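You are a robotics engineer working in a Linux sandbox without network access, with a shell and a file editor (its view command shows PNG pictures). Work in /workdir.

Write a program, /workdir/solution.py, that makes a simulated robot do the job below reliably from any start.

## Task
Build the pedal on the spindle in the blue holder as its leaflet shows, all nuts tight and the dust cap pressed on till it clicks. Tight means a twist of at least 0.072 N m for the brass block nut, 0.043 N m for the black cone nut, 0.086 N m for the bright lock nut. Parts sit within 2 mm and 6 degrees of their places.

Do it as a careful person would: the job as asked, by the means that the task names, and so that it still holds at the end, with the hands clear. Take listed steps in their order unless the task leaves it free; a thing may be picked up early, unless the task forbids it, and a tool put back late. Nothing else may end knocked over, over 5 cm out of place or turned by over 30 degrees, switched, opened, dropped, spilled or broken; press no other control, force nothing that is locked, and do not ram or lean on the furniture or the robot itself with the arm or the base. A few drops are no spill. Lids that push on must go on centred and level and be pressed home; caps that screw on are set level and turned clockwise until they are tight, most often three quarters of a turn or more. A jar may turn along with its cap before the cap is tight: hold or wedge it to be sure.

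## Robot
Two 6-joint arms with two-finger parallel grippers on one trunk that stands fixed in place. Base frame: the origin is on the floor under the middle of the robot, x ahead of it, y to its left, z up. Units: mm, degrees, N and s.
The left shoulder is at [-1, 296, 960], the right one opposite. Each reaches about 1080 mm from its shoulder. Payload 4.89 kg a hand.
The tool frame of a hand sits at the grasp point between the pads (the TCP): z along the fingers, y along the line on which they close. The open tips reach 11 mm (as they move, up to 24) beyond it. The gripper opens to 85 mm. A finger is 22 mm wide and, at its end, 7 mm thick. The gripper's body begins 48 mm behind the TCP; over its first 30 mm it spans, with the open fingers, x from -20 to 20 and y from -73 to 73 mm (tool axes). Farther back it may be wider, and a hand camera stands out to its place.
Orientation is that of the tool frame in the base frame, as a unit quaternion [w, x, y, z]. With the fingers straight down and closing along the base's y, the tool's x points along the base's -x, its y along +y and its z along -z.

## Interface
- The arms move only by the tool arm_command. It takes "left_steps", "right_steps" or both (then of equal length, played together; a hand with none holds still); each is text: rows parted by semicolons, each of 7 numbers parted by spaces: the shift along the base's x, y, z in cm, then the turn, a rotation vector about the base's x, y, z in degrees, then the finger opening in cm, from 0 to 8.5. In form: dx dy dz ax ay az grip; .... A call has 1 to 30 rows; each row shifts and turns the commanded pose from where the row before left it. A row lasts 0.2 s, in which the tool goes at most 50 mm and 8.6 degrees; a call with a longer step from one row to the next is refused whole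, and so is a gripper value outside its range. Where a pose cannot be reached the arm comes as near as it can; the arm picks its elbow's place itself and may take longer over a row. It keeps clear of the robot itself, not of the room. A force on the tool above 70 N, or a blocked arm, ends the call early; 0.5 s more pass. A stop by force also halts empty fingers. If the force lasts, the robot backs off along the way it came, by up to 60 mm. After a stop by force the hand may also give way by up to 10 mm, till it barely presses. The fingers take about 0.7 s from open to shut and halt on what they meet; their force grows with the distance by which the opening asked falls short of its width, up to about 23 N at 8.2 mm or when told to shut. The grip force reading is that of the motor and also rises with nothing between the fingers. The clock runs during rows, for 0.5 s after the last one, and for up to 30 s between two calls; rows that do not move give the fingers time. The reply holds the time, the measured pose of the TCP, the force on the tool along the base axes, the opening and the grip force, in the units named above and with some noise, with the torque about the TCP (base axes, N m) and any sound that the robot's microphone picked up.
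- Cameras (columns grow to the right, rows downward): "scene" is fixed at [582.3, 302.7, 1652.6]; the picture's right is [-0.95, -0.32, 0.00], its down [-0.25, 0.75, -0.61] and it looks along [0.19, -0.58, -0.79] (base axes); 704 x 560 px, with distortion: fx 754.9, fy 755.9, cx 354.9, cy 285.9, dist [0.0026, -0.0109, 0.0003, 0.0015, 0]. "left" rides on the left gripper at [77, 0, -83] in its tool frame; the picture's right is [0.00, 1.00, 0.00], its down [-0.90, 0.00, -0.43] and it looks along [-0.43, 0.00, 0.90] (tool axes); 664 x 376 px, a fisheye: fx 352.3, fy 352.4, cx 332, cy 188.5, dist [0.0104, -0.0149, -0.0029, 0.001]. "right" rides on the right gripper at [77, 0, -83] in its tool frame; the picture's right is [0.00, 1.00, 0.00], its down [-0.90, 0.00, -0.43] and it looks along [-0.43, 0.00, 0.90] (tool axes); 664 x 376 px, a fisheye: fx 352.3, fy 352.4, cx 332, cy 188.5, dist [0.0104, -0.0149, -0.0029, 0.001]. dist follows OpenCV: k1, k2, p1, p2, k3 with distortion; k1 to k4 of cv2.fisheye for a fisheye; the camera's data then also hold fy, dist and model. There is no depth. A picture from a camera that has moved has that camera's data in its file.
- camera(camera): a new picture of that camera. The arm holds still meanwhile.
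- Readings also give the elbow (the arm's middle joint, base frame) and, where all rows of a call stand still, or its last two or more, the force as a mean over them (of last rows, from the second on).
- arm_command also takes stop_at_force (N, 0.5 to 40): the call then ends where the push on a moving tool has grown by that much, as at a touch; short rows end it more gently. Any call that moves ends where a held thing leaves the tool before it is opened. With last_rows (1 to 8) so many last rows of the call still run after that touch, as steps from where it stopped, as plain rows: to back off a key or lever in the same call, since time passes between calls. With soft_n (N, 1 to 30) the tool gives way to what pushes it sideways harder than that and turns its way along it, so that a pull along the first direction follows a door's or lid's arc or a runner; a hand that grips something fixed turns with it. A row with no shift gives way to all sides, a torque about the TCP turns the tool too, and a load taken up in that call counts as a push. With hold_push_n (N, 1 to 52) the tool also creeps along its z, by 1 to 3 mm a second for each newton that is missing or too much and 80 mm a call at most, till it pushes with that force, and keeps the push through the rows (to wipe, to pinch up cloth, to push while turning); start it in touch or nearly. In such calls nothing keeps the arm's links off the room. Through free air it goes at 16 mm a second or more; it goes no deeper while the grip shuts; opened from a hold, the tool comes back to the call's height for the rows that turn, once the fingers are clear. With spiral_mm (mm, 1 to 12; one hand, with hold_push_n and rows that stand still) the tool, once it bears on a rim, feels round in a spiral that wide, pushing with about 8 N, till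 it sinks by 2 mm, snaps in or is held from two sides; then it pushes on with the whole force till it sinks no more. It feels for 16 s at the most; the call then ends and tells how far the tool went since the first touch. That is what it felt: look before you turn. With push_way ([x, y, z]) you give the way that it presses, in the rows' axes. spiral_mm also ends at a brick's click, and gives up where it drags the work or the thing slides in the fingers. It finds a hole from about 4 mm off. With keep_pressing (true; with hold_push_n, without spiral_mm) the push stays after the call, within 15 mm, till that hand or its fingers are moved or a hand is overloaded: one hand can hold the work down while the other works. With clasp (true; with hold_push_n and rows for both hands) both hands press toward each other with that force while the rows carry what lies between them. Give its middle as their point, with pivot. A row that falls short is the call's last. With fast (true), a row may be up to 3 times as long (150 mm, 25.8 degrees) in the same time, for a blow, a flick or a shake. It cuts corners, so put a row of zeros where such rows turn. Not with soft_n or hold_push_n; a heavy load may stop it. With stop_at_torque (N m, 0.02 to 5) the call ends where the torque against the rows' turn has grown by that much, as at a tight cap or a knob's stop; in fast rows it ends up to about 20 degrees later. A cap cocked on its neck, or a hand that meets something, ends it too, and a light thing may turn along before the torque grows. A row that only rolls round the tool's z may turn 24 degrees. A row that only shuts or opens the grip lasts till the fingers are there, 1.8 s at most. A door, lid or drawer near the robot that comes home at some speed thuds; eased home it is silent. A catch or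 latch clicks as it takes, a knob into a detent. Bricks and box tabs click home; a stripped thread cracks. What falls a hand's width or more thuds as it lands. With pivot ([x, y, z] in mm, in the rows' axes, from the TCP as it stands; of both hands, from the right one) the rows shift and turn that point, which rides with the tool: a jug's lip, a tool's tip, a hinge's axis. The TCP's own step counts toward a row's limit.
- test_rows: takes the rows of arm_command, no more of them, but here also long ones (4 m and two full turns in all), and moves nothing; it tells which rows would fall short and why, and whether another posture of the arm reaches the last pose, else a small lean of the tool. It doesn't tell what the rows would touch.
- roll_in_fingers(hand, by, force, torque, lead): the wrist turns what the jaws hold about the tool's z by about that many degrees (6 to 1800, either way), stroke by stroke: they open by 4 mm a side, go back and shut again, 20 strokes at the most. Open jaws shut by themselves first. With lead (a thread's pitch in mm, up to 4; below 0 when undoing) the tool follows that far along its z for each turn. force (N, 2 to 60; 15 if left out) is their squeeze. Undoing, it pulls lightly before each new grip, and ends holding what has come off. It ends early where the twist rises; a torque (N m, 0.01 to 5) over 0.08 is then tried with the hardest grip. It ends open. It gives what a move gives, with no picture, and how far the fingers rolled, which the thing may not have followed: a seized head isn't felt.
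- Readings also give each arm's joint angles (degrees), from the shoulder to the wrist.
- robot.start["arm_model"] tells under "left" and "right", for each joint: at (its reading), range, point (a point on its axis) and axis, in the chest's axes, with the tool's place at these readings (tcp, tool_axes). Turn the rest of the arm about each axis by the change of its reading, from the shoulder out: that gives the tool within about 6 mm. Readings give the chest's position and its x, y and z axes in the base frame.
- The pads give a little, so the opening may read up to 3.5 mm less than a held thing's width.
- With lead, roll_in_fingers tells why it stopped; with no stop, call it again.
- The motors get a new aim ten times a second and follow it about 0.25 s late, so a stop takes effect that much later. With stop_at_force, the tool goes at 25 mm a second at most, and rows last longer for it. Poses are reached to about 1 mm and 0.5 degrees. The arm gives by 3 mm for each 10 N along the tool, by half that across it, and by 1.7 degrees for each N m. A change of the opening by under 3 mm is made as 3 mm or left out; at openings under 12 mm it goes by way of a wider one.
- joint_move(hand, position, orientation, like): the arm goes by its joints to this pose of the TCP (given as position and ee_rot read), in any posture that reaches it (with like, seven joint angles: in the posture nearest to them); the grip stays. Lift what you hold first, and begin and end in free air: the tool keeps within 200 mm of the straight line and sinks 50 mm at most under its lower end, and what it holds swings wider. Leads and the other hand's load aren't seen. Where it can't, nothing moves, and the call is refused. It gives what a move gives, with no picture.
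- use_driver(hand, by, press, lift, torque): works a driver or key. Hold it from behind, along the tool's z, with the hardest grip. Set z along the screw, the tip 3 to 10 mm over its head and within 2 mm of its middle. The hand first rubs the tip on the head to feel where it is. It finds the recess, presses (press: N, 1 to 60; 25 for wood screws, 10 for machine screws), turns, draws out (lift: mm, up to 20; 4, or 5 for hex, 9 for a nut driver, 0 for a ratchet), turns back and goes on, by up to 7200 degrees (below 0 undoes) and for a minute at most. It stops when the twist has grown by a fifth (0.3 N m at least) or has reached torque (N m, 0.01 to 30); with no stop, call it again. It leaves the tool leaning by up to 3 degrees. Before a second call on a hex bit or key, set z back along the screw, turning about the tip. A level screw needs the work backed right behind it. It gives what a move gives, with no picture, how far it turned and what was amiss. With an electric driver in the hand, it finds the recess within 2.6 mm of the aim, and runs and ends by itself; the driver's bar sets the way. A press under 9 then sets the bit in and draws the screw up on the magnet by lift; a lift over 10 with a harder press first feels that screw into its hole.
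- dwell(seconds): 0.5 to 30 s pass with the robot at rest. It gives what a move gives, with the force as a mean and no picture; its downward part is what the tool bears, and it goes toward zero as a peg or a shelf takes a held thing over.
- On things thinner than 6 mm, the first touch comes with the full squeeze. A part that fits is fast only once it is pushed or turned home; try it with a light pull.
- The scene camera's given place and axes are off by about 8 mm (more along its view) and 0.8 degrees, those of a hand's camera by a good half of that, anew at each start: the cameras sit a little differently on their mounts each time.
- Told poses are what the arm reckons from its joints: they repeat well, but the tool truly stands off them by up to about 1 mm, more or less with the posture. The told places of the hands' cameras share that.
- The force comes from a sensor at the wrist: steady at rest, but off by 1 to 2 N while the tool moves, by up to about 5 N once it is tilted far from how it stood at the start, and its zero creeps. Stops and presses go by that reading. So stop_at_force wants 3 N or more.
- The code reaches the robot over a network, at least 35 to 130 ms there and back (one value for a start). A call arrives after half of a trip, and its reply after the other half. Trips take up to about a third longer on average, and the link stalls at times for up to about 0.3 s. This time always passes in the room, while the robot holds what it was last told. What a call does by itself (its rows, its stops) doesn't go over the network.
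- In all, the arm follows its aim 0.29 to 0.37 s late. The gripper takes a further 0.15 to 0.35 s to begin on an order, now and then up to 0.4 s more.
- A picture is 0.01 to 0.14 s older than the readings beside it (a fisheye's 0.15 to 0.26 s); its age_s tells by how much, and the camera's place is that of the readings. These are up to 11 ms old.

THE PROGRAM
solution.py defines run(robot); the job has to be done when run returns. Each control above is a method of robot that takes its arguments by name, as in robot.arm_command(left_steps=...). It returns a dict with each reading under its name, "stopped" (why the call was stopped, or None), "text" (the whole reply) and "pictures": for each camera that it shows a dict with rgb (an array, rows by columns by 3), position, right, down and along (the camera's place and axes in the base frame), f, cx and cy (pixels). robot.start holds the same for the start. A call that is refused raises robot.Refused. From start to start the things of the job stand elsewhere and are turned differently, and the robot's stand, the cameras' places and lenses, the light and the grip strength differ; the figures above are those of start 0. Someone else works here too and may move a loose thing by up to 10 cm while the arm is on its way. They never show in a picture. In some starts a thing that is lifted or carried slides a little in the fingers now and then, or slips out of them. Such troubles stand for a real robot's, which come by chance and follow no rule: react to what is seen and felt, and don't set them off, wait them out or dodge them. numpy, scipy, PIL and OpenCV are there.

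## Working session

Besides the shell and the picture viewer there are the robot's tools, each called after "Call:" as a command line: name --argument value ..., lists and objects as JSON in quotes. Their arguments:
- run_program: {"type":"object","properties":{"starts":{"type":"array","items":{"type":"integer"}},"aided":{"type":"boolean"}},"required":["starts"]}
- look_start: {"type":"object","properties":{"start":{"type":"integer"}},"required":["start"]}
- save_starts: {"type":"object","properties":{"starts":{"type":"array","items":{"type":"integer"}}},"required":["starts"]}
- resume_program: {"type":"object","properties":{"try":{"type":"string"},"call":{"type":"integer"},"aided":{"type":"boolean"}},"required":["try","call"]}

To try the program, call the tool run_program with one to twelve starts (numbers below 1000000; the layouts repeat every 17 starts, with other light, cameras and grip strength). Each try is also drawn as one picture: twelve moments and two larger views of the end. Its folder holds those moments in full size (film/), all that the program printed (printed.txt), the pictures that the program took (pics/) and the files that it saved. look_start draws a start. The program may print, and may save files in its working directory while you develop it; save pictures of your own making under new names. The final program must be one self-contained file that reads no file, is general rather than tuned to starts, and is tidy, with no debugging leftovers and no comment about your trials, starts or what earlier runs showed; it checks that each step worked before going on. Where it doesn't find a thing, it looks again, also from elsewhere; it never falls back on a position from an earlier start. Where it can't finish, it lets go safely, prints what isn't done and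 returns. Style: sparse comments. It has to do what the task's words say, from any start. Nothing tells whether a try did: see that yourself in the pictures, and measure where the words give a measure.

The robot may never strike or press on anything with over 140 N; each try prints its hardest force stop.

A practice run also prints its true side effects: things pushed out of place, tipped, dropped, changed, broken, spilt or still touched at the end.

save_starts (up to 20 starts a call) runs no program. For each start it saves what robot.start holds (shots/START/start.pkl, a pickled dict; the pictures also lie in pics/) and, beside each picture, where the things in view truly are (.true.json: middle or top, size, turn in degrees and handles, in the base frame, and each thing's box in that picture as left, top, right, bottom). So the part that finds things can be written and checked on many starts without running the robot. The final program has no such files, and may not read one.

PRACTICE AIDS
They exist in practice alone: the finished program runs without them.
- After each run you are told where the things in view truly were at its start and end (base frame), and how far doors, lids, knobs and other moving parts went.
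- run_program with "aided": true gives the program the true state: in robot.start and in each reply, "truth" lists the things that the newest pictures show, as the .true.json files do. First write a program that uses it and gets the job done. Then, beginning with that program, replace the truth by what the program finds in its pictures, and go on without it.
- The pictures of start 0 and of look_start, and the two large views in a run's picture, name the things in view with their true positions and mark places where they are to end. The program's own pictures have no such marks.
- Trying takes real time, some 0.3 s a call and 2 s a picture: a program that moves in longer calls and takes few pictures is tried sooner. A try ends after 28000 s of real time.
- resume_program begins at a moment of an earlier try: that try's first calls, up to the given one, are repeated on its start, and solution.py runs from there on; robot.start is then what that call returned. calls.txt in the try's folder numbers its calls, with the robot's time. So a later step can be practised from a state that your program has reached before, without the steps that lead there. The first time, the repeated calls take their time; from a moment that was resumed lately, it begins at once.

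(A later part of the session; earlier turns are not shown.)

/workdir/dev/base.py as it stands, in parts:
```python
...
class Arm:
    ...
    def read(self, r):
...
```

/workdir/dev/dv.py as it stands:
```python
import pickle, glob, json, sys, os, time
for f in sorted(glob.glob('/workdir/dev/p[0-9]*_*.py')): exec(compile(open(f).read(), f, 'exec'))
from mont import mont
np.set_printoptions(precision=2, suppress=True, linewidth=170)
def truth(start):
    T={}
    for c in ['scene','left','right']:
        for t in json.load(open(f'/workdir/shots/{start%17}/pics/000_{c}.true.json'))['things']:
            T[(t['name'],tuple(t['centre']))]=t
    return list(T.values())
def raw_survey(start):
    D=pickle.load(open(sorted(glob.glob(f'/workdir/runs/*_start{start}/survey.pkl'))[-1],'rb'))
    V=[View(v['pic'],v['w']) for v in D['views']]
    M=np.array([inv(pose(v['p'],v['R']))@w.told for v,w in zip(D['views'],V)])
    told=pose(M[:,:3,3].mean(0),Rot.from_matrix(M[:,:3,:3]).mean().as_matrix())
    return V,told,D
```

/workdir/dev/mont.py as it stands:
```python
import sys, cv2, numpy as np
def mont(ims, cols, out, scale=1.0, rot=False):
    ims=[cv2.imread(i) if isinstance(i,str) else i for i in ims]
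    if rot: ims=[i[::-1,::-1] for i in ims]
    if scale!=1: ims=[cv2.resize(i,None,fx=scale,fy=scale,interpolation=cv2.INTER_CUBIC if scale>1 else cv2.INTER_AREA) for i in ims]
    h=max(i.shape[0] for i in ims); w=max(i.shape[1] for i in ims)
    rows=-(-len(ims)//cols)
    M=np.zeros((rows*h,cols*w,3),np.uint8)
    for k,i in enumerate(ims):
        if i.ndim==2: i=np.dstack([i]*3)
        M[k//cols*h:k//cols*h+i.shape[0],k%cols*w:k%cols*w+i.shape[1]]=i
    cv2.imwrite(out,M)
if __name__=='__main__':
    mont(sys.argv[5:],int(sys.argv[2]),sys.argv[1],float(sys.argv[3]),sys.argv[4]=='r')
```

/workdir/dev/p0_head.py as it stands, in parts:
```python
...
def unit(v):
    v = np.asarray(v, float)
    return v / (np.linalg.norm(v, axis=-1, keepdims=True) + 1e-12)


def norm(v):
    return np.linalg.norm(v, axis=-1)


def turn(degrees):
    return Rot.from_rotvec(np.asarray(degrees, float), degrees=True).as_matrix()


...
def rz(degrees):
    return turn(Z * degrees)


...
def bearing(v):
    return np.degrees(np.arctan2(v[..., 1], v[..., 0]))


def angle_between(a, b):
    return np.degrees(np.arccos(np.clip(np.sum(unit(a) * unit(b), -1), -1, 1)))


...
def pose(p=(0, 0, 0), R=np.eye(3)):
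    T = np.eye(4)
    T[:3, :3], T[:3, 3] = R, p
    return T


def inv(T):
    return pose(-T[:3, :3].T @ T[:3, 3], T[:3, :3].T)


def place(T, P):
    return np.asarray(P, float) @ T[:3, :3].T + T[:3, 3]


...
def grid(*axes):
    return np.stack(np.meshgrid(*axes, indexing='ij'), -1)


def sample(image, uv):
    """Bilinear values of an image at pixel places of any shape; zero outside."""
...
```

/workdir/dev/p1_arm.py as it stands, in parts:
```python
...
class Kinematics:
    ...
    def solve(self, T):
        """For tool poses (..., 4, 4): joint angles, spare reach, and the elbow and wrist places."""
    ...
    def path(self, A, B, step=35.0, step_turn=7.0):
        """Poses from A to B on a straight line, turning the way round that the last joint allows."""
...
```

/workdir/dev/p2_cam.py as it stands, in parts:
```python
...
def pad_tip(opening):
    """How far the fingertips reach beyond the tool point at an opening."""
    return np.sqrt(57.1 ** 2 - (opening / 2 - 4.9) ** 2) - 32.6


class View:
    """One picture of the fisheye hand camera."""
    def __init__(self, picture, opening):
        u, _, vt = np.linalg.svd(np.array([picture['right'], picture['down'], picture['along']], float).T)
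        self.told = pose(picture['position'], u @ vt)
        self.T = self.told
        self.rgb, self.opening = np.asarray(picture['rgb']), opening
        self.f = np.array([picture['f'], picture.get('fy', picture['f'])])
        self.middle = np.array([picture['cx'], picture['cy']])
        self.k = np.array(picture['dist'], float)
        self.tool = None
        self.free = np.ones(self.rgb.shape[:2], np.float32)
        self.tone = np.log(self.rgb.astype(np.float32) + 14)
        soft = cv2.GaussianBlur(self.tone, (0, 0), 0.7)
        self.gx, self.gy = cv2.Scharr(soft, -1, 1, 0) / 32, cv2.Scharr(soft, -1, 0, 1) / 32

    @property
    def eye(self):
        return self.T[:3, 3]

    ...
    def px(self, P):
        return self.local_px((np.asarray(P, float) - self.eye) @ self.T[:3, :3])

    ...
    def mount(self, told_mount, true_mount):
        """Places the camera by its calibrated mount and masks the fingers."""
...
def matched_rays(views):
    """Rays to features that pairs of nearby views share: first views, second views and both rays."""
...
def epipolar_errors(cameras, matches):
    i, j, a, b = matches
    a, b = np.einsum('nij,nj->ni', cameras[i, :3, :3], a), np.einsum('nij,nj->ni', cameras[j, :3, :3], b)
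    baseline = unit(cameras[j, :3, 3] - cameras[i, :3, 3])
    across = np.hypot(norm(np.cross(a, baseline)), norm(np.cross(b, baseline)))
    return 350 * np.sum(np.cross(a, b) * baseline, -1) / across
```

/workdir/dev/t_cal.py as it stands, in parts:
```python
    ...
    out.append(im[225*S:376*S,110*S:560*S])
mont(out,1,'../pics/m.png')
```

Call:
run_program --starts '[8,9,10,11,12,13,15,16]'

```text
start 8: the program ran to its end; ended at 89 s after 76 calls; force stops 0; side effects: none; picture: runs/011_start8/film.png
truly, at the start (base frame, mm): dust seal middle [634.0, -627.0, 759.0], turned -77.0 degrees; ball cage middle [619.0, -563.0, 759.0], turned -77.0 degrees; ball cage middle [726.0, -472.0, 759.0], turned -77.0 degrees; pedal cup middle [695.0, -613.0, 762.0], turned -77.0 degrees; pedal cup middle [680.0, -549.0, 758.0], turned -77.0 degrees; pedal cage frame middle [679.0, -301.0, 764.0], turned -128.0 degrees; chrome barrel middle [701.0, -246.0, 792.0], turned -90.0 degrees; tread block middle [837.0, -318.0, 781.0], turned -170.0 degrees; tread block middle [936.0, -104.0, 752.0], turned -81.0 degrees; outer end plate middle [772.0, -150.0, 759.0], turned -90.0 degrees; spindle washer middle [755.0, -599.0, 758.0], turned -77.0 degrees; brass block nut middle [647.0, -119.0, 761.0], turned -90.0 degrees; brass block nut middle [646.0, -179.0, 761.0], turned -90.0 degrees; black cone nut middle [741.0, -535.0, 761.0], turned -77.0 degrees; bright lock nut middle [816.0, -575.0, 760.0], turned -77.0 degrees; black dust cap middle [770.0, -274.0, 761.0], turned -164.0 degrees
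truly, at the end (base frame, mm): dust seal middle [634.0, -627.0, 759.0], turned -77.0 degrees; ball cage middle [619.0, -563.0, 759.0], turned -77.0 degrees; ball cage middle [726.0, -472.0, 759.0], turned -77.0 degrees; pedal cup middle [695.0, -613.0, 762.0], turned -77.0 degrees; pedal cup middle [680.0, -549.0, 758.0], turned -77.0 degrees; pedal cage frame middle [679.0, -301.0, 764.0], turned -128.0 degrees; chrome barrel middle [701.0, -246.0, 792.0], turned -90.0 degrees; tread block middle [837.0, -318.0, 781.0], turned -170.0 degrees; tread block middle [936.0, -104.0, 752.0], turned -81.0 degrees; outer end plate middle [772.0, -150.0, 759.0], turned -90.0 degrees; spindle washer middle [755.0, -599.0, 758.0], turned -77.0 degrees; brass block nut middle [647.0, -119.0, 761.0], turned -90.0 degrees; brass block nut middle [646.0, -179.0, 761.0], turned -90.0 degrees; black cone nut middle [741.0, -535.0, 761.0], turned -77.0 degrees; bright lock nut middle [816.0, -575.0, 760.0], turned -77.0 degrees; black dust cap middle [770.0, -274.0, 761.0], turned -164.0 degrees

start 9: the program ran to its end; ended at 89 s after 76 calls; force stops 0; side effects: none; picture: runs/011_start9/film.png
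truly, at the start (base frame, mm): dust seal middle [547.0, -614.0, 759.0], turned -96.0 degrees; ball cage middle [554.0, -549.0, 759.0], turned -96.0 degrees; ball cage middle [685.0, -497.0, 759.0], turned -96.0 degrees; pedal cup middle [610.0, -620.0, 762.0], turned -96.0 degrees; pedal cup middle [617.0, -556.0, 758.0], turned -96.0 degrees; pedal cage frame middle [850.0, -341.0, 790.0], turned -151.0 degrees; chrome barrel middle [716.0, -246.0, 792.0], turned -94.0 degrees; tread block middle [597.0, -318.0, 781.0], turned -145.0 degrees; tread block middle [790.0, -417.0, 781.0], turned 26.0 degrees; outer end plate middle [792.0, -154.0, 759.0], turned -94.0 degrees; spindle washer middle [672.0, -627.0, 758.0], turned -96.0 degrees; brass block nut middle [669.0, -116.0, 761.0], turned -94.0 degrees; brass block nut middle [665.0, -176.0, 761.0], turned -94.0 degrees; black cone nut middle [679.0, -562.0, 761.0], turned -96.0 degrees; bright lock nut middle [737.0, -624.0, 760.0], turned -96.0 degrees; black dust cap middle [715.0, -204.0, 761.0], turned 27.0 degrees
truly, at the end (base frame, mm): dust seal middle [547.0, -614.0, 759.0], turned -96.0 degrees; ball cage middle [554.0, -549.0, 759.0], turned -96.0 degrees; ball cage middle [685.0, -497.0, 759.0], turned -96.0 degrees; pedal cup middle [610.0, -620.0, 762.0], turned -96.0 degrees; pedal cup middle [617.0, -556.0, 758.0], turned -96.0 degrees; pedal cage frame middle [850.0, -341.0, 790.0], turned -151.0 degrees; chrome barrel middle [716.0, -246.0, 792.0], turned -94.0 degrees; tread block middle [597.0, -318.0, 781.0], turned -145.0 degrees; tread block middle [790.0, -417.0, 781.0], turned 26.0 degrees; outer end plate middle [792.0, -154.0, 759.0], turned -94.0 degrees; spindle washer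 middle [672.0, -627.0, 758.0], turned -96.0 degrees; brass block nut middle [669.0, -116.0, 761.0], turned -94.0 degrees; brass block nut middle [665.0, -176.0, 761.0], turned -94.0 degrees; black cone nut middle [679.0, -562.0, 761.0], turned -96.0 degrees; bright lock nut middle [737.0, -624.0, 760.0], turned -96.0 degrees; black dust cap middle [715.0, -204.0, 761.0], turned 27.0 degrees

start 10: the program ran to its end; ended at 82 s after 76 calls; force stops 0; side effects: none; picture: runs/011_start10/film.png
truly, at the start (base frame, mm): dust seal middle [644.0, -526.0, 759.0], turned -91.0 degrees; ball cage middle [645.0, -461.0, 759.0], turned -91.0 degrees; ball cage middle [770.0, -398.0, 759.0], turned -91.0 degrees; pedal cup middle [707.0, -527.0, 762.0], turned -91.0 degrees; pedal cup middle [708.0, -462.0, 758.0], turned -91.0 degrees; pedal cage frame middle [646.0, -110.0, 790.0], turned -146.0 degrees; chrome barrel middle [795.0, -152.0, 792.0], turned -90.0 degrees; tread block middle [914.0, -6.0, 790.0], turned -35.0 degrees; tread block middle [921.0, -216.0, 781.0], turned 175.0 degrees; outer end plate middle [865.0, -55.0, 759.0], turned -90.0 degrees; spindle washer middle [769.0, -528.0, 758.0], turned -91.0 degrees; brass block nut middle [740.0, -25.0, 761.0], turned -90.0 degrees; brass block nut middle [740.0, -85.0, 761.0], turned -90.0 degrees; black cone nut middle [770.0, -463.0, 761.0], turned -91.0 degrees; bright lock nut middle [834.0, -518.0, 760.0], turned -91.0 degrees; black dust cap middle [984.0, -266.0, 752.0], turned 65.0 degrees
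truly, at the end (base frame, mm): dust seal middle [644.0, -526.0, 759.0], turned -91.0 degrees; ball cage middle [645.0, -461.0, 759.0], turned -91.0 degrees; ball cage middle [770.0, -398.0, 759.0], turned -91.0 degrees; pedal cup middle [707.0, -527.0, 762.0], turned -91.0 degrees; pedal cup middle [708.0, -462.0, 758.0], turned -91.0 degrees; pedal cage frame middle [646.0, -110.0, 790.0], turned -146.0 degrees; chrome barrel middle [795.0, -152.0, 792.0], turned -90.0 degrees; tread block middle [914.0, -6.0, 790.0], turned -35.0 degrees; tread block middle [921.0, -216.0, 781.0], turned 175.0 degrees; outer end plate middle [865.0, -55.0, 759.0], turned -90.0 degrees; spindle washer middle [769.0, -528.0, 758.0], turned -91.0 degrees; brass block nut middle [740.0, -25.0, 761.0], turned -90.0 degrees; brass block nut middle [740.0, -85.0, 761.0], turned -90.0 degrees; black cone nut middle [770.0, -463.0, 761.0], turned -91.0 degrees; bright lock nut middle [834.0, -518.0, 760.0], turned -91.0 degrees; black dust cap middle [984.0, -266.0, 752.0], turned 65.0 degrees

start 11: the program ran to its end; ended at 93 s after 76 calls; force stops 0; side effects: none; picture: runs/011_start11/film.png
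truly, at the start (base frame, mm): dust seal middle [670.0, -620.0, 759.0], turned -86.0 degrees; ball cage middle [665.0, -555.0, 759.0], turned -86.0 degrees; ball cage middle [786.0, -482.0, 759.0], turned -86.0 degrees; pedal cup middle [733.0, -616.0, 762.0], turned -86.0 degrees; pedal cup middle [728.0, -551.0, 758.0], turned -86.0 degrees; pedal cage frame middle [648.0, -300.0, 790.0], turned 174.0 degrees; chrome barrel middle [754.0, -256.0, 792.0], turned -90.0 degrees; tread block middle [605.0, -400.0, 781.0], turned -63.0 degrees; tread block middle [901.0, -395.0, 781.0], turned 124.0 degrees; outer end plate middle [824.0, -158.0, 759.0], turned -90.0 degrees; spindle washer middle [794.0, -612.0, 758.0], turned -86.0 degrees; brass block nut middle [698.0, -129.0, 761.0], turned -90.0 degrees; brass block nut middle [699.0, -189.0, 761.0], turned -90.0 degrees; black cone nut middle [790.0, -547.0, 761.0], turned -86.0 degrees; bright lock nut middle [859.0, -598.0, 760.0], turned -86.0 degrees; black dust cap middle [830.0, -348.0, 752.0], turned -2.0 degrees
truly, at the end (base frame, mm): dust seal middle [670.0, -620.0, 759.0], turned -86.0 degrees; ball cage middle [665.0, -555.0, 759.0], turned -86.0 degrees; ball cage middle [786.0, -482.0, 759.0], turned -86.0 degrees; pedal cup middle [733.0, -616.0, 762.0], turned -86.0 degrees; pedal cup middle [728.0, -551.0, 758.0], turned -86.0 degrees; pedal cage frame middle [648.0, -300.0, 790.0], turned 174.0 degrees; chrome barrel middle [754.0, -256.0, 792.0], turned -90.0 degrees; tread block middle [605.0, -400.0, 781.0], turned -63.0 degrees; tread block middle [901.0, -395.0, 781.0], turned 124.0 degrees; outer end plate middle [824.0, -158.0, 759.0], turned -90.0 degrees; spindle washer middle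 [794.0, -612.0, 758.0], turned -86.0 degrees; brass block nut middle [698.0, -129.0, 761.0], turned -90.0 degrees; brass block nut middle [699.0, -189.0, 761.0], turned -90.0 degrees; black cone nut middle [790.0, -547.0, 761.0], turned -86.0 degrees; bright lock nut middle [859.0, -598.0, 760.0], turned -86.0 degrees; black dust cap middle [830.0, -348.0, 752.0], turned -2.0 degrees

start 12: the program ran to its end; ended at 86 s after 76 calls; force stops 0; side effects: none; picture: runs/011_start12/film.png
truly, at the start (base frame, mm): dust seal middle [592.0, -637.0, 759.0], turned -82.0 degrees; ball cage middle [583.0, -572.0, 759.0], turned -82.0 degrees; ball cage middle [698.0, -490.0, 759.0], turned -82.0 degrees; pedal cup middle [655.0, -628.0, 762.0], turned -82.0 degrees; pedal cup middle [645.0, -563.0, 758.0], turned -82.0 degrees; pedal cage frame middle [837.0, -344.0, 790.0], turned -62.0 degrees; chrome barrel middle [696.0, -246.0, 792.0], turned -91.0 degrees; tread block middle [564.0, -412.0, 781.0], turned 18.0 degrees; tread block middle [619.0, -289.0, 781.0], turned -169.0 degrees; outer end plate middle [769.0, -151.0, 759.0], turned -91.0 degrees; spindle washer middle [716.0, -619.0, 758.0], turned -82.0 degrees; brass block nut middle [644.0, -118.0, 761.0], turned -91.0 degrees; brass block nut middle [643.0, -178.0, 761.0], turned -91.0 degrees; black cone nut middle [707.0, -555.0, 761.0], turned -82.0 degrees; bright lock nut middle [779.0, -600.0, 760.0], turned -82.0 degrees; black dust cap middle [536.0, -293.0, 752.0], turned 78.0 degrees
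truly, at the end (base frame, mm): dust seal middle [592.0, -637.0, 759.0], turned -82.0 degrees; ball cage middle [583.0, -572.0, 759.0], turned -82.0 degrees; pedal cup middle [655.0, -628.0, 762.0], turned -82.0 degrees; pedal cup middle [645.0, -563.0, 758.0], turned -82.0 degrees; pedal cage frame middle [837.0, -344.0, 790.0], turned -62.0 degrees; chrome barrel middle [696.0, -246.0, 792.0], turned -91.0 degrees; tread block middle [564.0, -412.0, 781.0], turned 18.0 degrees; tread block middle [619.0, -289.0, 781.0], turned -169.0 degrees; outer end plate middle [769.0, -151.0, 759.0], turned -91.0 degrees; brass block nut middle [644.0, -118.0, 761.0], turned -91.0 degrees; brass block nut middle [643.0, -178.0, 761.0], turned -91.0 degrees; black cone nut middle [707.0, -555.0, 761.0], turned -82.0 degrees; black dust cap middle [536.0, -293.0, 752.0], turned 78.0 degrees; scrap tray middle [775.0, -8.0, 761.0], turned -90.0 degrees; pulley middle [655.0, 30.0, 761.0], turned -90.0 degrees; derailleur stand middle [765.0, 146.0, 796.0], turned -90.0 degrees
short [747.13061087 189.68072899 960.        ] [706. 195. 959.] None
short [847.13061087 189.68072899 960.        ] [846.5 104.9 959.5] None
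short [797.13061087 119.68072899 960.        ] [834.5 106.3 959.6] None

start 13: the program ran to its end; ended at 89 s after 76 calls; force stops 0; side effects: none; picture: runs/011_start13/film.png
truly, at the start (base frame, mm): dust seal middle [517.0, -509.0, 759.0], turned -92.0 degrees; ball cage middle [519.0, -444.0, 759.0], turned -92.0 degrees; ball cage middle [646.0, -382.0, 759.0], turned -92.0 degrees; pedal cup middle [580.0, -510.0, 762.0], turned -92.0 degrees; pedal cup middle [582.0, -446.0, 758.0], turned -92.0 degrees; pedal cage frame middle [837.0, -91.0, 753.0], turned -102.0 degrees; chrome barrel middle [627.0, -153.0, 792.0], turned -85.0 degrees; tread block middle [460.0, -10.0, 781.0], turned -80.0 degrees; tread block middle [488.0, -146.0, 752.0], turned 75.0 degrees; outer end plate middle [688.0, -50.0, 759.0], turned -85.0 degrees; spindle washer middle [642.0, -512.0, 758.0], turned -92.0 degrees; brass block nut middle [561.0, -31.0, 761.0], turned -85.0 degrees; brass block nut middle [567.0, -91.0, 761.0], turned -85.0 degrees; black cone nut middle [644.0, -447.0, 761.0], turned -92.0 degrees; bright lock nut middle [708.0, -504.0, 760.0], turned -92.0 degrees; black dust cap middle [760.0, -276.0, 752.0], turned 125.0 degrees
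truly, at the end (base frame, mm): dust seal middle [517.0, -509.0, 759.0], turned -92.0 degrees; ball cage middle [519.0, -444.0, 759.0], turned -92.0 degrees; ball cage middle [646.0, -382.0, 759.0], turned -92.0 degrees; pedal cup middle [580.0, -510.0, 762.0], turned -92.0 degrees; pedal cup middle [582.0, -446.0, 758.0], turned -92.0 degrees; pedal cage frame middle [837.0, -91.0, 753.0], turned -102.0 degrees; chrome barrel middle [627.0, -153.0, 792.0], turned -85.0 degrees; tread block middle [460.0, -10.0, 781.0], turned -80.0 degrees; tread block middle [488.0, -146.0, 752.0], turned 75.0 degrees; outer end plate middle [688.0, -50.0, 759.0], turned -85.0 degrees; spindle washer middle [642.0, -512.0, 758.0], turned -92.0 degrees; brass block nut middle [561.0, -31.0, 761.0], turned -85.0 degrees; brass block nut middle [567.0, -91.0, 761.0], turned -85.0 degrees; black cone nut middle [644.0, -447.0, 761.0], turned -92.0 degrees; bright lock nut middle [708.0, -504.0, 760.0], turned -92.0 degrees; black dust cap middle [760.0, -276.0, 752.0], turned 125.0 degrees
short [400.         264.55111111 960.        ] [425.3 213.7 977.8] None

start 15: the program ran to its end; ended at 84 s after 76 calls; force stops 0; side effects: none; picture: runs/011_start15/film.png
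truly, at the start (base frame, mm): dust seal middle [676.0, -518.0, 759.0], turned -96.0 degrees; ball cage middle [683.0, -453.0, 759.0], turned -96.0 degrees; ball cage middle [814.0, -401.0, 759.0], turned -96.0 degrees; pedal cup middle [739.0, -524.0, 762.0], turned -96.0 degrees; pedal cup middle [745.0, -460.0, 758.0], turned -96.0 degrees; pedal cage frame middle [772.0, -292.0, 790.0], turned -69.0 degrees; chrome barrel middle [793.0, -151.0, 792.0], turned -88.0 degrees; tread block middle [1012.0, -107.0, 779.0], turned -176.0 degrees; tread block middle [663.0, -157.0, 781.0], turned 178.0 degrees; outer end plate middle [860.0, -52.0, 759.0], turned -88.0 degrees; spindle washer middle [800.0, -531.0, 758.0], turned -96.0 degrees; brass block nut middle [734.0, -26.0, 761.0], turned -88.0 degrees; brass block nut middle [736.0, -86.0, 761.0], turned -88.0 degrees; black cone nut middle [807.0, -466.0, 761.0], turned -96.0 degrees; bright lock nut middle [866.0, -527.0, 760.0], turned -96.0 degrees; black dust cap middle [884.0, -203.0, 753.0], turned -4.0 degrees
truly, at the end (base frame, mm): dust seal middle [676.0, -518.0, 759.0], turned -96.0 degrees; ball cage middle [683.0, -453.0, 759.0], turned -96.0 degrees; ball cage middle [814.0, -401.0, 759.0], turned -96.0 degrees; pedal cup middle [739.0, -524.0, 762.0], turned -96.0 degrees; pedal cup middle [745.0, -460.0, 758.0], turned -96.0 degrees; pedal cage frame middle [772.0, -292.0, 790.0], turned -69.0 degrees; chrome barrel middle [793.0, -151.0, 792.0], turned -88.0 degrees; tread block middle [1012.0, -107.0, 779.0], turned -176.0 degrees; tread block middle [663.0, -157.0, 781.0], turned 178.0 degrees; outer end plate middle [860.0, -52.0, 759.0], turned -88.0 degrees; spindle washer middle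 [800.0, -531.0, 758.0], turned -96.0 degrees; brass block nut middle [734.0, -26.0, 761.0], turned -88.0 degrees; brass block nut middle [736.0, -86.0, 761.0], turned -88.0 degrees; black cone nut middle [807.0, -466.0, 761.0], turned -96.0 degrees; bright lock nut middle [866.0, -527.0, 760.0], turned -96.0 degrees; black dust cap middle [884.0, -203.0, 753.0], turned -4.0 degrees

start 16: the program ran to its end; ended at 91 s after 76 calls; force stops 0; side effects: none; picture: runs/011_start16/film.png
truly, at the start (base frame, mm): dust seal middle [536.0, -561.0, 759.0], turned -110.0 degrees; ball cage middle [558.0, -500.0, 759.0], turned -110.0 degrees; ball cage middle [698.0, -482.0, 759.0], turned -110.0 degrees; pedal cup middle [595.0, -583.0, 762.0], turned -110.0 degrees; pedal cup middle [617.0, -522.0, 758.0], turned -110.0 degrees; pedal cage frame middle [873.0, -274.0, 751.0], turned 172.0 degrees; chrome barrel middle [695.0, -252.0, 792.0], turned -90.0 degrees; tread block middle [585.0, -267.0, 781.0], turned -8.0 degrees; tread block middle [855.0, -397.0, 781.0], turned -131.0 degrees; outer end plate middle [765.0, -155.0, 759.0], turned -90.0 degrees; spindle washer middle [653.0, -604.0, 758.0], turned -110.0 degrees; brass block nut middle [640.0, -125.0, 761.0], turned -90.0 degrees; brass block nut middle [640.0, -185.0, 761.0], turned -90.0 degrees; black cone nut middle [675.0, -543.0, 761.0], turned -110.0 degrees; bright lock nut middle [717.0, -617.0, 760.0], turned -110.0 degrees; black dust cap middle [828.0, -327.0, 752.0], turned 80.0 degrees
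truly, at the end (base frame, mm): dust seal middle [536.0, -561.0, 759.0], turned -110.0 degrees; ball cage middle [558.0, -500.0, 759.0], turned -110.0 degrees; ball cage middle [698.0, -482.0, 759.0], turned -110.0 degrees; pedal cup middle [595.0, -583.0, 762.0], turned -110.0 degrees; pedal cup middle [617.0, -522.0, 758.0], turned -110.0 degrees; pedal cage frame middle [873.0, -274.0, 751.0], turned 172.0 degrees; chrome barrel middle [695.0, -252.0, 792.0], turned -90.0 degrees; tread block middle [585.0, -267.0, 781.0], turned -8.0 degrees; tread block middle [855.0, -397.0, 781.0], turned -131.0 degrees; outer end plate middle [765.0, -155.0, 759.0], turned -90.0 degrees; spindle washer middle [653.0, -604.0, 758.0], turned -110.0 degrees; brass block nut middle [640.0, -125.0, 761.0], turned -90.0 degrees; brass block nut middle [640.0, -185.0, 761.0], turned -90.0 degrees; black cone nut middle [675.0, -543.0, 761.0], turned -110.0 degrees; bright lock nut middle [717.0, -617.0, 760.0], turned -110.0 degrees; black dust cap middle [828.0, -327.0, 752.0], turned 80.0 degrees
```

```bash
cd /workdir; cat runs/01*/printed.txt | head
```

```text
short [754.09566109 192.46327298 960.        ] [672.4 204.3 960. ] None
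short [854.09566109 192.46327298 960.        ] [852.6  89.  959.6] None
short [804.09566109 122.46327298 960.        ] [845.   91.9 959.7] None
short [824.09566109  52.46327298 960.        ] [816.2  52.2 959. ] None
short [747.13061087 189.68072899 960.        ] [706. 195. 959.] None
short [847.13061087 189.68072899 960.        ] [846.5 104.9 959.5] None
short [797.13061087 119.68072899 960.        ] [834.5 106.3 959.6] None
short [400.         264.55111111 960.        ] [425.3 213.7 977.8] None
```

```bash
cd /workdir/dev
python3 - <<'EOF'
s=open('p2_cam.py').read()
s=s.replace("""        self.tone = np.log(self.rgb.astype(np.float32) + 14)
        soft = cv2.GaussianBlur(self.tone, (0, 0), 0.7)
        self.gx, self.gy = cv2.Scharr(soft, -1, 1, 0) / 32, cv2.Scharr(soft, -1, 0, 1) / 32
""","""        soft = cv2.GaussianBlur(self.rgb.astype(np.float32), (0, 0), 0.6)
        level = 32 * (cv2.GaussianBlur(soft, (0, 0), 4) + 25)
        self.gx, self.gy = cv2.Scharr(soft, -1, 1, 0) / level, cv2.Scharr(soft, -1, 0, 1) / level
        self.tone = np.log(soft + 8)
""")
open('p2_cam.py','w').write(s)
EOF
cat > p3_shapes.py <<'EOF'
# ---------------------------------------------------------------- shapes

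def polygon_distance(q, corners):
    """Signed distance of points (..., 2) from a polygon, negative inside."""
    x, y = q[..., 0], q[..., 1]
    nearest, inside = np.full(x.shape, 1e12), np.zeros(x.shape, bool)
    for (ax, ay), (bx, by) in zip(corners, np.roll(corners, -1, 0)):
        ex, ey, dx, dy = bx - ax, by - ay, x - ax, y - ay
        t = np.clip((dx * ex + dy * ey) / (ex * ex + ey * ey), 0, 1)
        nearest = np.minimum(nearest, (dx - t * ex) ** 2 + (dy - t * ey) ** 2)
        if ey:
            inside ^= ((ay > y) != (by > y)) & (dx < dy * ex / ey)
    return np.where(inside, -1, 1) * np.sqrt(nearest)


def extruded(flat, height):
    return np.minimum(np.maximum(flat, height), 0) + np.hypot(np.maximum(flat, 0), np.maximum(height, 0))


def segment(a, b, spacing):
    """Points along a straight edge, each with its direction."""
    a, b = np.asarray(a, float), np.asarray(b, float)
    count = max(1, int(round(norm(b - a) / spacing)))
    s = (np.arange(count)[:, None] + 0.5) / count
    return np.hstack([a + s * (b - a), np.tile(unit(b - a), (count, 1))])


def circle(radius, z, spacing, at=(0, 0)):
    count = max(12, int(2 * np.pi * radius / spacing))
    t = np.arange(count) * 2 * np.pi / count
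    return np.column_stack([at[0] + radius * np.cos(t), at[1] + radius * np.sin(t), z + 0 * t, -np.sin(t), np.cos(t), 0 * t])


class Lathe:
    """A solid turned about an upright axis, from its closed (radius, height) profile."""

    def __init__(self, profile, at=(0, 0)):
        self.profile, self.at = np.array(profile, float), np.array(at, float)
        self.section = self.profile - (self.profile[:, :1] == 0) * [20, 0]
        radius, heights = self.profile[:, 0].max(), self.profile[:, 1]
        self.bounds = np.array([[*(self.at - radius), heights.min()], [*(self.at + radius), heights.max()]])

    def distance(self, P):
        return polygon_distance(np.stack([norm(P[..., :2] - self.at), P[..., 2]], -1), self.section)

    def edges(self, eye, spacing):
        out = [circle(r, z, spacing, self.at) for r, z in self.profile if r > 0]
        offset = eye[:2] - self.at
        for (r0, z0), (r1, z1) in zip(self.profile, np.roll(self.profile, -1, 0)):
            if r0 > 0 and z1 - z0 > 1.2:
                grazing = (r0 + (r1 - r0) * (eye[2] - z0) / (z1 - z0)) / (norm(offset) + 1e-6)
                if abs(grazing) < 0.9:
                    for t in np.radians(bearing(offset)) + np.array([-1, 1]) * np.arccos(grazing):
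                        way = np.array([np.cos(t), np.sin(t)])
                        out.append(segment([*(self.at + r0 * way), z0], [*(self.at + r1 * way), z1], spacing))
        return np.vstack(out)


class Prism:
    """An upright solid from its outline, with round holes (x, y, radius)."""

    def __init__(self, outline, z0, z1, holes=()):
        self.outline, self.z0, self.z1, self.holes = np.array(outline, float), z0, z1, holes
        self.bounds = np.array([[*self.outline.min(0), z0], [*self.outline.max(0), z1]])
        self.known = {}

    def distance(self, P):
        flat = polygon_distance(P, self.outline)
        for x, y, radius in self.holes:
            flat = np.maximum(flat, radius - np.hypot(P[..., 0] - x, P[..., 1] - y))
        return extruded(flat, np.maximum(self.z0 - P[..., 2], P[..., 2] - self.z1))

    def edges(self, eye, spacing):
        if spacing not in self.known:
            after, before = np.roll(self.outline, -1, 0), np.roll(self.outline, 1, 0)
            out = []
            for z in (self.z0, self.z1):
                out += [segment([*a, z], [*b, z], spacing) for a, b in zip(self.outline, after)]
                out += [circle(radius, z, spacing, (x, y)) for x, y, radius in self.holes]
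            sharp = angle_between(after - self.outline, self.outline - before) > 40
            out += [segment([*a, self.z0], [*a, self.z1], spacing) for a in self.outline[sharp]]
            self.known[spacing] = np.vstack(out)
        return self.known[spacing]


class Shape:
    def __init__(self, *solids):
        self.solids = solids
        self.bounds = np.array([np.min([s.bounds[0] for s in solids], 0), np.max([s.bounds[1] for s in solids], 0)])
        self.size = self.bounds[1] - self.bounds[0]

    def __add__(self, other):
        return Shape(*self.solids, *other.solids)

    def distance(self, P, limit=30.0):
        """Signed distance of points from the shape, cut off at limit."""
        out = np.full(P.shape[:-1], limit)
        for solid in self.solids:
            near = ((P > solid.bounds[0] - limit) & (P < solid.bounds[1] + limit)).all(-1)
            if near.any():
                out[near] = np.minimum(out[near], solid.distance(P[near]))
        return out

    def hides(self, P, eye):
        steps = np.r_[0.4, 0.9, 1.5, 2.2, 3, 4, 5.2, 6.5, np.arange(8, min(norm(self.size) + 10, 150), 2.5)]
        return (self.distance(P[:, None] + steps[:, None] * unit(eye - P)[:, None], 0.0) < -0.12).any(1)

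    def edges(self, eye, spacing):
        """The edge points seen from eye, and their directions."""
        found = np.vstack([s.edges(eye, spacing) for s in self.solids])
        found = found[~self.hides(found[:, :3], eye)]
        return found[:, :3], found[:, 3:]


def rod(radius, z0, z1, at=(0, 0)):
    return Lathe([(0, z0), (radius, z0), (radius, z1), (0, z1)], at)


def tube(inner, outer, z0, z1, at=(0, 0)):
    return Lathe([(inner, z0), (outer, z0), (outer, z1), (inner, z1)], at)


def box(x, y, z0, z1, at=(0, 0)):
    return Prism(np.array([(-1, -1), (1, -1), (1, 1), (-1, 1)]) * [x / 2, y / 2] + at, z0, z1)


def hexagon(flats):
    t = np.radians(np.arange(6) * 60)
    return np.column_stack([np.cos(t), np.sin(t)]) * flats / np.sqrt(3)


# ---------------------------------------------------------------- fitting shapes to pictures

def edge_profiles(view, uv, normal, offsets):
    """How much of an edge lies across each point's normal, at each offset."""
    places = uv[:, None] + offsets[:, None] * normal[:, None]
    gx, gy = sample(view.gx, places), sample(view.gy, places)
    nx, ny = normal[:, 0, None, None], normal[:, 1, None, None]
    across, along = norm(gx * nx + gy * ny), norm(gx * ny - gy * nx)
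    strength = np.maximum(across - 0.8 * along - 0.012, 0)
    peak = across / (ndimage.maximum_filter1d(across, 5, axis=1) + 1e-6)
    return strength / (strength + 0.04) * peak ** 6


def projected(view, P, D):
    """Pixel places of edge points, their normals, and how a shift of a point moves it along its normal."""
    uv = view.px(P)
    slope = np.stack([view.px(P + 0.1 * axis) - uv for axis in np.eye(3)], -1) * 10
    along = np.einsum('nij,nj->ni', slope, D)
    normal = unit(along)[:, ::-1] * [1, -1]
    return uv, normal, np.einsum('ni,nij->nj', normal, slope)


def evidence(shape, T, views, reach, spacing, others=(), masked=True):
    """Edge profiles of a placed shape in all views, with their response to its shift (mm) and turn (degrees)."""
    offsets = np.arange(-reach, reach + 0.25, 0.5)
    profiles, responses = [np.zeros((0, len(offsets)))], [np.zeros((0, 6))]
    for view in views:
        P, D = shape.edges(place(inv(T), view.eye), spacing)
        P, D = place(T, P), D @ T[:3, :3].T
        uv, normal, shift = projected(view, P, D)
        keep = sample(view.free if masked else np.ones_like(view.free), uv) > 0.9
        for other, at in others:
            keep[keep] = ~other.hides(place(inv(at), P[keep]), place(inv(at), view.eye))
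        if keep.any():
            profiles.append(edge_profiles(view, uv[keep], normal[keep], offsets))
            responses.append(np.hstack([shift, np.cross(P - T[:3, 3], shift) * np.pi / 180])[keep])
    return np.vstack(profiles), np.vstack(responses)


def climb(profiles, J, starts, widths, prior=1.0):
    """Mean-shift ascent from each start, over ever finer blurs; returns the ends and their scores."""
    x, rows, middle = np.array(starts, float), np.arange(len(profiles)), (profiles.shape[1] - 1) / 2

    def at(table):
        index = np.clip(middle + 2 * x @ J.T, 0, 2 * middle - 1e-6)
        low = index.astype(int)
        return table[rows, low] + (index - low) * (table[rows, low + 1] - table[rows, low])

    for width in widths:
        density = ndimage.gaussian_filter1d(profiles, 2 * width, axis=1, mode='constant') * width
        slope = ndimage.gaussian_filter1d(profiles, 2 * width, axis=1, mode='constant', order=1) * 2 * width ** 3
        for _ in range(6):
            H = np.einsum('kn,ni,nj->kij', at(density), J, J, optimize=True) + prior * width ** 2 * np.eye(J.shape[1])
            x += 1.4 * np.linalg.solve(H, (at(slope) @ J - prior * width ** 2 * x)[..., None])[..., 0]
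    return x, at(ndimage.maximum_filter1d(profiles, 3, axis=1)).mean(1)


def freedom(shifts=(), turns=()):
    """The ways a fit may move, as columns: shift vectors (mm) and turn vectors (degrees) of a likely size."""
    return np.array([[*s, 0, 0, 0] for s in shifts] + [[0, 0, 0, *t] for t in turns], float).T


def upright_freedom(xy, z=0.0, yaw=0.0, lean=0.0):
    return freedom([xy * X, xy * Y] + [z * Z] * bool(z), [yaw * Z] * bool(yaw) + [lean * X, lean * Y] * bool(lean))


def fit(shape, T, views, ways, spacing=2.0, rounds=2, tries=24, **options):
    """The pose near T whose edges match the pictures best, and a score from 0 to 1."""
    rng, score = np.random.default_rng(0), 0.0
    for number in range(rounds + 1):
        last = number == rounds
        scale = 0.5 ** number
        distance = min(norm(v.eye - T[:3, 3]) for v in views)
        spread = max(norm(ways[:3].T).max(), norm(ways[3:].T).max() * norm(shape.size) / 115) * scale * 350 / distance
        profiles, J = evidence(shape, T, views, 4 if last else int(np.clip(2.5 * spread + 3, 5, 30)), spacing, **options)
        if len(profiles) < 12:
            return T, 0.0
        starts = rng.normal(size=(1 if last else tries, ways.shape[1])) * scale
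        starts[0] = 0
        widths = [0.9, 0.6] if last else [w for w in (4, 2.5) if w < spread / 1.5] + [1.5, 0.9]
        ends, scores = climb(profiles, J @ ways, starts, widths)
        best = np.argmax(scores - 0.002 * np.sum(ends ** 2, 1))
        move, score = ways @ ends[best], scores[best]
        T = pose(T[:3, 3] + move[:3], turn(move[3:]) @ T[:3, :3])
    return T, score


EOF
cat >> dv.py <<'EOF'
def mv_mount(start):
    fn=f'/workdir/dev/cache/mv{start}.pkl'; os.makedirs('/workdir/dev/cache',exist_ok=True)
    V,told,D=raw_survey(start)
    if not os.path.exists(fn):
        for v in V: v.mount(told,told)
        m=matched_rays(V); tools=np.array([v.tool for v in V])
        mk=lambda x: pose(told[:3,3]+x[:3],turn(x[3:6])@told[:3,:3])
        x=np.zeros(6)
        for lim,fs in ((20,2),(3,.4)):
            k=abs(epipolar_errors(tools@mk(x),m))<lim; mm=[c[k] for c in m]
            x=least_squares(lambda x: np.r_[epipolar_errors(tools@mk(x),mm),x[:3]/5,x[3:]/.5],x,loss='cauchy',f_scale=fs).x
        print(start,x,np.median(abs(epipolar_errors(tools@mk(x),mm))).round(2),k.sum())
        pickle.dump((mk(x),mm),open(fn,'wb'))
    M=pickle.load(open(fn,'rb'))[0]
    for v in V: v.mount(told,M)
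    return V,told,M
def overlay(view,items,centre,half=40,S=5,gamma=.7,spacing=1.5):
    u=np.round(view.px(centre)).astype(int)
    A=np.array([[S,0,S*(half-u[0])],[0,S,S*(half-u[1])]],float)
    im=cv2.warpAffine(np.ascontiguousarray(view.rgb[:,:,::-1]),A,(2*half*S,2*half*S),flags=cv2.INTER_CUBIC)
    im=(255*(im/255.)**gamma).astype(np.uint8)
    for k,(sh,T) in enumerate(items):
        P,_=sh.edges(place(inv(T),view.eye),spacing)
        for q in view.px(place(T,P))@A[:,:2].T+A[:,2]:
            cv2.circle(im,tuple(np.round(q*16).astype(int)),12,[(0,0,255),(0,255,0),(255,0,255),(255,255,0)][k%4],-1,cv2.LINE_AA,4)
    return im[::-1,::-1].copy()
def ortho(views,o,a,b,ra,rb,s=4,agg=np.median):
    g=grid(np.arange(*ra,1/s),np.arange(*rb,1/s)); P=np.asarray(o)+g[...,:1]*a+g[...,1:]*b
    L=[]
    for v in views:
        uv=v.px(P); c=sample(v.rgb.astype(np.float32),uv); c[sample(v.free,uv)<.9]=np.nan; L.append(c)
    import warnings; warnings.simplefilter('ignore')
    return np.nan_to_num(np.nanmedian(L,0))[:,:,::-1].astype(np.uint8)
EOF
cat > t_cal2.py <<'EOF'
from dv import *
for s in range(17): mv_mount(s)
EOF
time python3 t_cal2.py
```

```text
0 [ 2.36 -6.45  4.14  0.49 -0.29  0.02] 0.24 3139
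1 [-6.11 -3.75  5.72 -0.21  0.31 -0.38] 0.24 4060
2 [-2.78 -1.5   8.73 -0.13  0.16 -0.02] 0.25 4356
3 [ 7.17  1.42 -1.33 -0.04  0.13  0.3 ] 0.23 3542
4 [-0.53 -2.37 -3.79 -0.35  0.15  0.33] 0.23 4625
5 [ 2.12  4.23 -5.66 -0.21 -0.02 -0.5 ] 0.25 4392
6 [ 1.93  3.48 -6.12 -0.13  0.06 -0.08] 0.24 3742
7 [ 0.02 -1.42  7.2  -0.09 -0.1  -0.64] 0.22 3706
8 [-0.34 -0.57  2.46 -0.11 -0.05 -0.51] 0.26 4050
9 [-1.69  3.12 13.    0.17  0.09  0.  ] 0.26 3871
10 [ 2.02  0.03 -8.28 -0.22 -0.1   0.12] 0.24 3971
11 [ 1.45  1.68  9.21 -0.34  0.35  0.09] 0.24 3426
12 [ 2.18  3.45  1.82 -0.21 -0.14 -0.03] 0.23 3617
13 [-1.21 -0.83  6.32 -0.25 -0.23 -0.54] 0.27 3142
14 [-5.87 -0.69  9.65 -0.22 -0.2  -0.01] 0.25 4472
15 [ 2.27 -3.11  4.09  0.15  0.07  0.25] 0.23 4055
16 [-0.11  1.21 -2.34  0.06 -0.24 -0.17] 0.23 4188
real	0m31.850s
user	0m42.852s
sys	0m5.614s
```

```bash
cd /workdir/dev; cat > t_fing.py <<'EOF'
from dv import *
out=[]
def lab(im,ra,rb,s,step=5):
    im=(255*(im/255.)**.6).astype(np.uint8).copy()
    for a in np.arange(np.ceil(ra[0]/step)*step,ra[1],step):
        cv2.putText(im,'%g'%a,(0,int((a-ra[0])*s)+4),0,.4,(0,0,255))
        for b in np.arange(np.ceil(rb[0]/step)*step,rb[1],step): cv2.circle(im,(int((b-rb[0])*s),int((a-ra[0])*s)),1,(0,255,255),-1)
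    for b in np.arange(np.ceil(rb[0]/step)*step,rb[1],step): cv2.putText(im,'%g'%b,(int((b-rb[0])*s)-6,12),0,.4,(0,0,255))
    return im
if __name__=='__main__':
  A={k:[] for k in range(6)}
  for s in range(17):
    V,told,M=mv_mount(s)
    for n,vs in enumerate((V[:20],V[-1:])):
        v=vs[0]; img=np.median([w.rgb for w in vs],0).astype(np.float32); h=v.opening/2; tip=pad_tip(v.opening)
        g=grid(np.arange(-45,6,.1),np.arange(-10,16,.1))
        for k,sd in enumerate((-1,1)):
            P=np.stack([11+0*g[...,0],sd*(h+g[...,1]),tip+g[...,0]],-1); A[n*3+k].append(sample(img,v.px(place(v.tool,P))))
        g=grid(np.arange(-45,6,.1),np.arange(-16,16,.1))
        P=np.stack([g[...,1],h+0*g[...,1],tip+g[...,0]],-1); A[n*3+2].append(sample(img,v.px(place(v.tool,P))))
  mont([lab(np.mean(A[k],0)[:,:,::-1],(-45,6),(-16,16) if k%3==2 else (-10,16),10) for k in range(6)],6,'../pics/m.png')
EOF
python3 t_fing.py
```

```text
(no output)
```

View /workdir/pics/m.png

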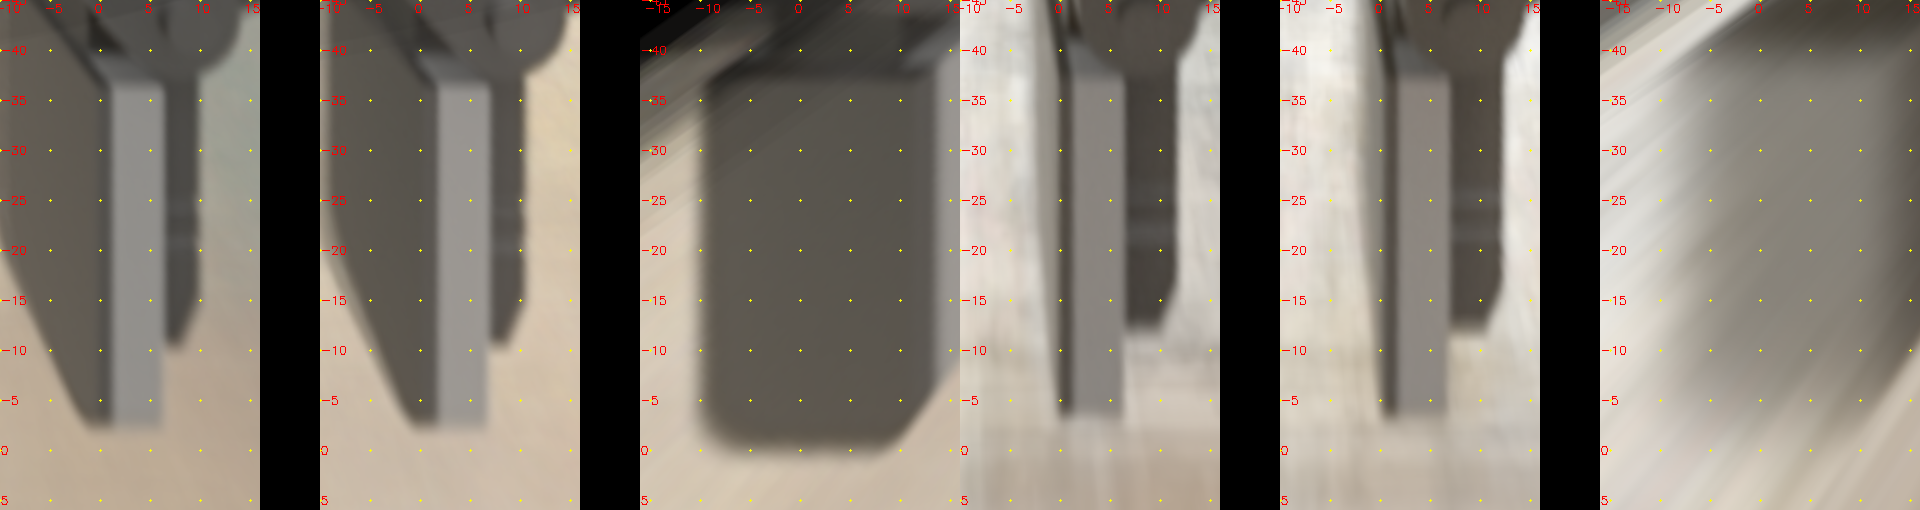

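```bash
cd /workdir/dev; sed -i 's/return np.sqrt(57.1 \*\* 2 - (opening \/ 2 - 4.9) \*\* 2) - 32.6/return np.sqrt(57.1 ** 2 - (opening \/ 2 - 6.3) ** 2) - 33.25/' p2_cam.py
cat >> dv.py <<'EOF'
def load_pic(f,told,M,opening=85.2):
    p=json.load(open(f[:-3]+'json')); p['rgb']=cv2.imread(f)[:,:,::-1].copy()
    return View(p,opening).mount(told,M)
def lab(im,ra,rb,s,step=5,g=.7):
    im=(255*(im/255.)**g).astype(np.uint8).copy()
    for a in np.arange(np.ceil(ra[0]/step)*step,ra[1],step):
        cv2.putText(im,'%g'%a,(0,int((a-ra[0])*s)+4),0,.4,(0,0,255))
        for b in np.arange(np.ceil(rb[0]/step)*step,rb[1],step): cv2.circle(im,(int((b-rb[0])*s),int((a-ra[0])*s)),1,(0,255,255),-1)
    for b in np.arange(np.ceil(rb[0]/step)*step,rb[1],step): cv2.putText(im,'%g'%b,(int((b-rb[0])*s)-6,12),0,.4,(0,0,255))
    return im
def side(v,o,ra,rb,s=8,step=5):
    d=unit((np.asarray(o)-v.eye)*[1,1,0])
    return lab(ortho([v],o,-Z,np.cross(d,Z),ra,rb,s),ra,rb,s,step)
def top(vs,o,yaw,ra,rb,s=8,step=5):
    return lab(ortho(vs,o,rz(yaw)@-X,rz(yaw)@-Y,ra,rb,s),ra,rb,s,step)
def hcat(ims,out):
    h=max(i.shape[0] for i in ims)
    M=np.hstack([np.pad(i,((0,h-i.shape[0]),(0,4),(0,0))) for i in ims])
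    if out: cv2.imwrite(out,M)
    return M
EOF
cat > t_geo.py <<'EOF'
from dv import *
V,told,M=mv_mount(0)
C={f[-13:-10]:load_pic(f,told,M) for f in sorted(glob.glob('../runs/003_start0/pics/*right.png'))[1:]}
sh=Shape(box(50,86,0,25),rod(5,25,110),rod(11,25,28))
T,sc=fit(sh,pose([815,-280,740]),V[9:12]+V[-4:]+[C['075'],C['078'],C['082']],upright_freedom(4,2,3)); print(T[:3,3],bearing(T[:,0]),sc)
o=T[:3,3]; yaw=bearing(T[:,0])
a=top([C['075'],C['096'],C['100'],V[-3],V[-2],V[-4]],o+25*Z,yaw,(-32,32),(-62,62),7,10)
b=top([C['075'],C['096'],C['100'],V[-3],V[-2],V[-4]],o+5*Z,yaw,(-32,32),(-62,62),7,10)
hcat([np.vstack([a,b]),side(C['078'],o,(-150,-20),(-16,16),7),side(C['082'],o,(-70,-10),(-18,18),14),side(V[-1],o,(-150,-95),(-10,10),16)],'../pics/m.png')
EOF
python3 t_geo.py
```

```text
[ 820.4  -272.98  738.98] 0.00010168093568847778 0.2521369489745078
```

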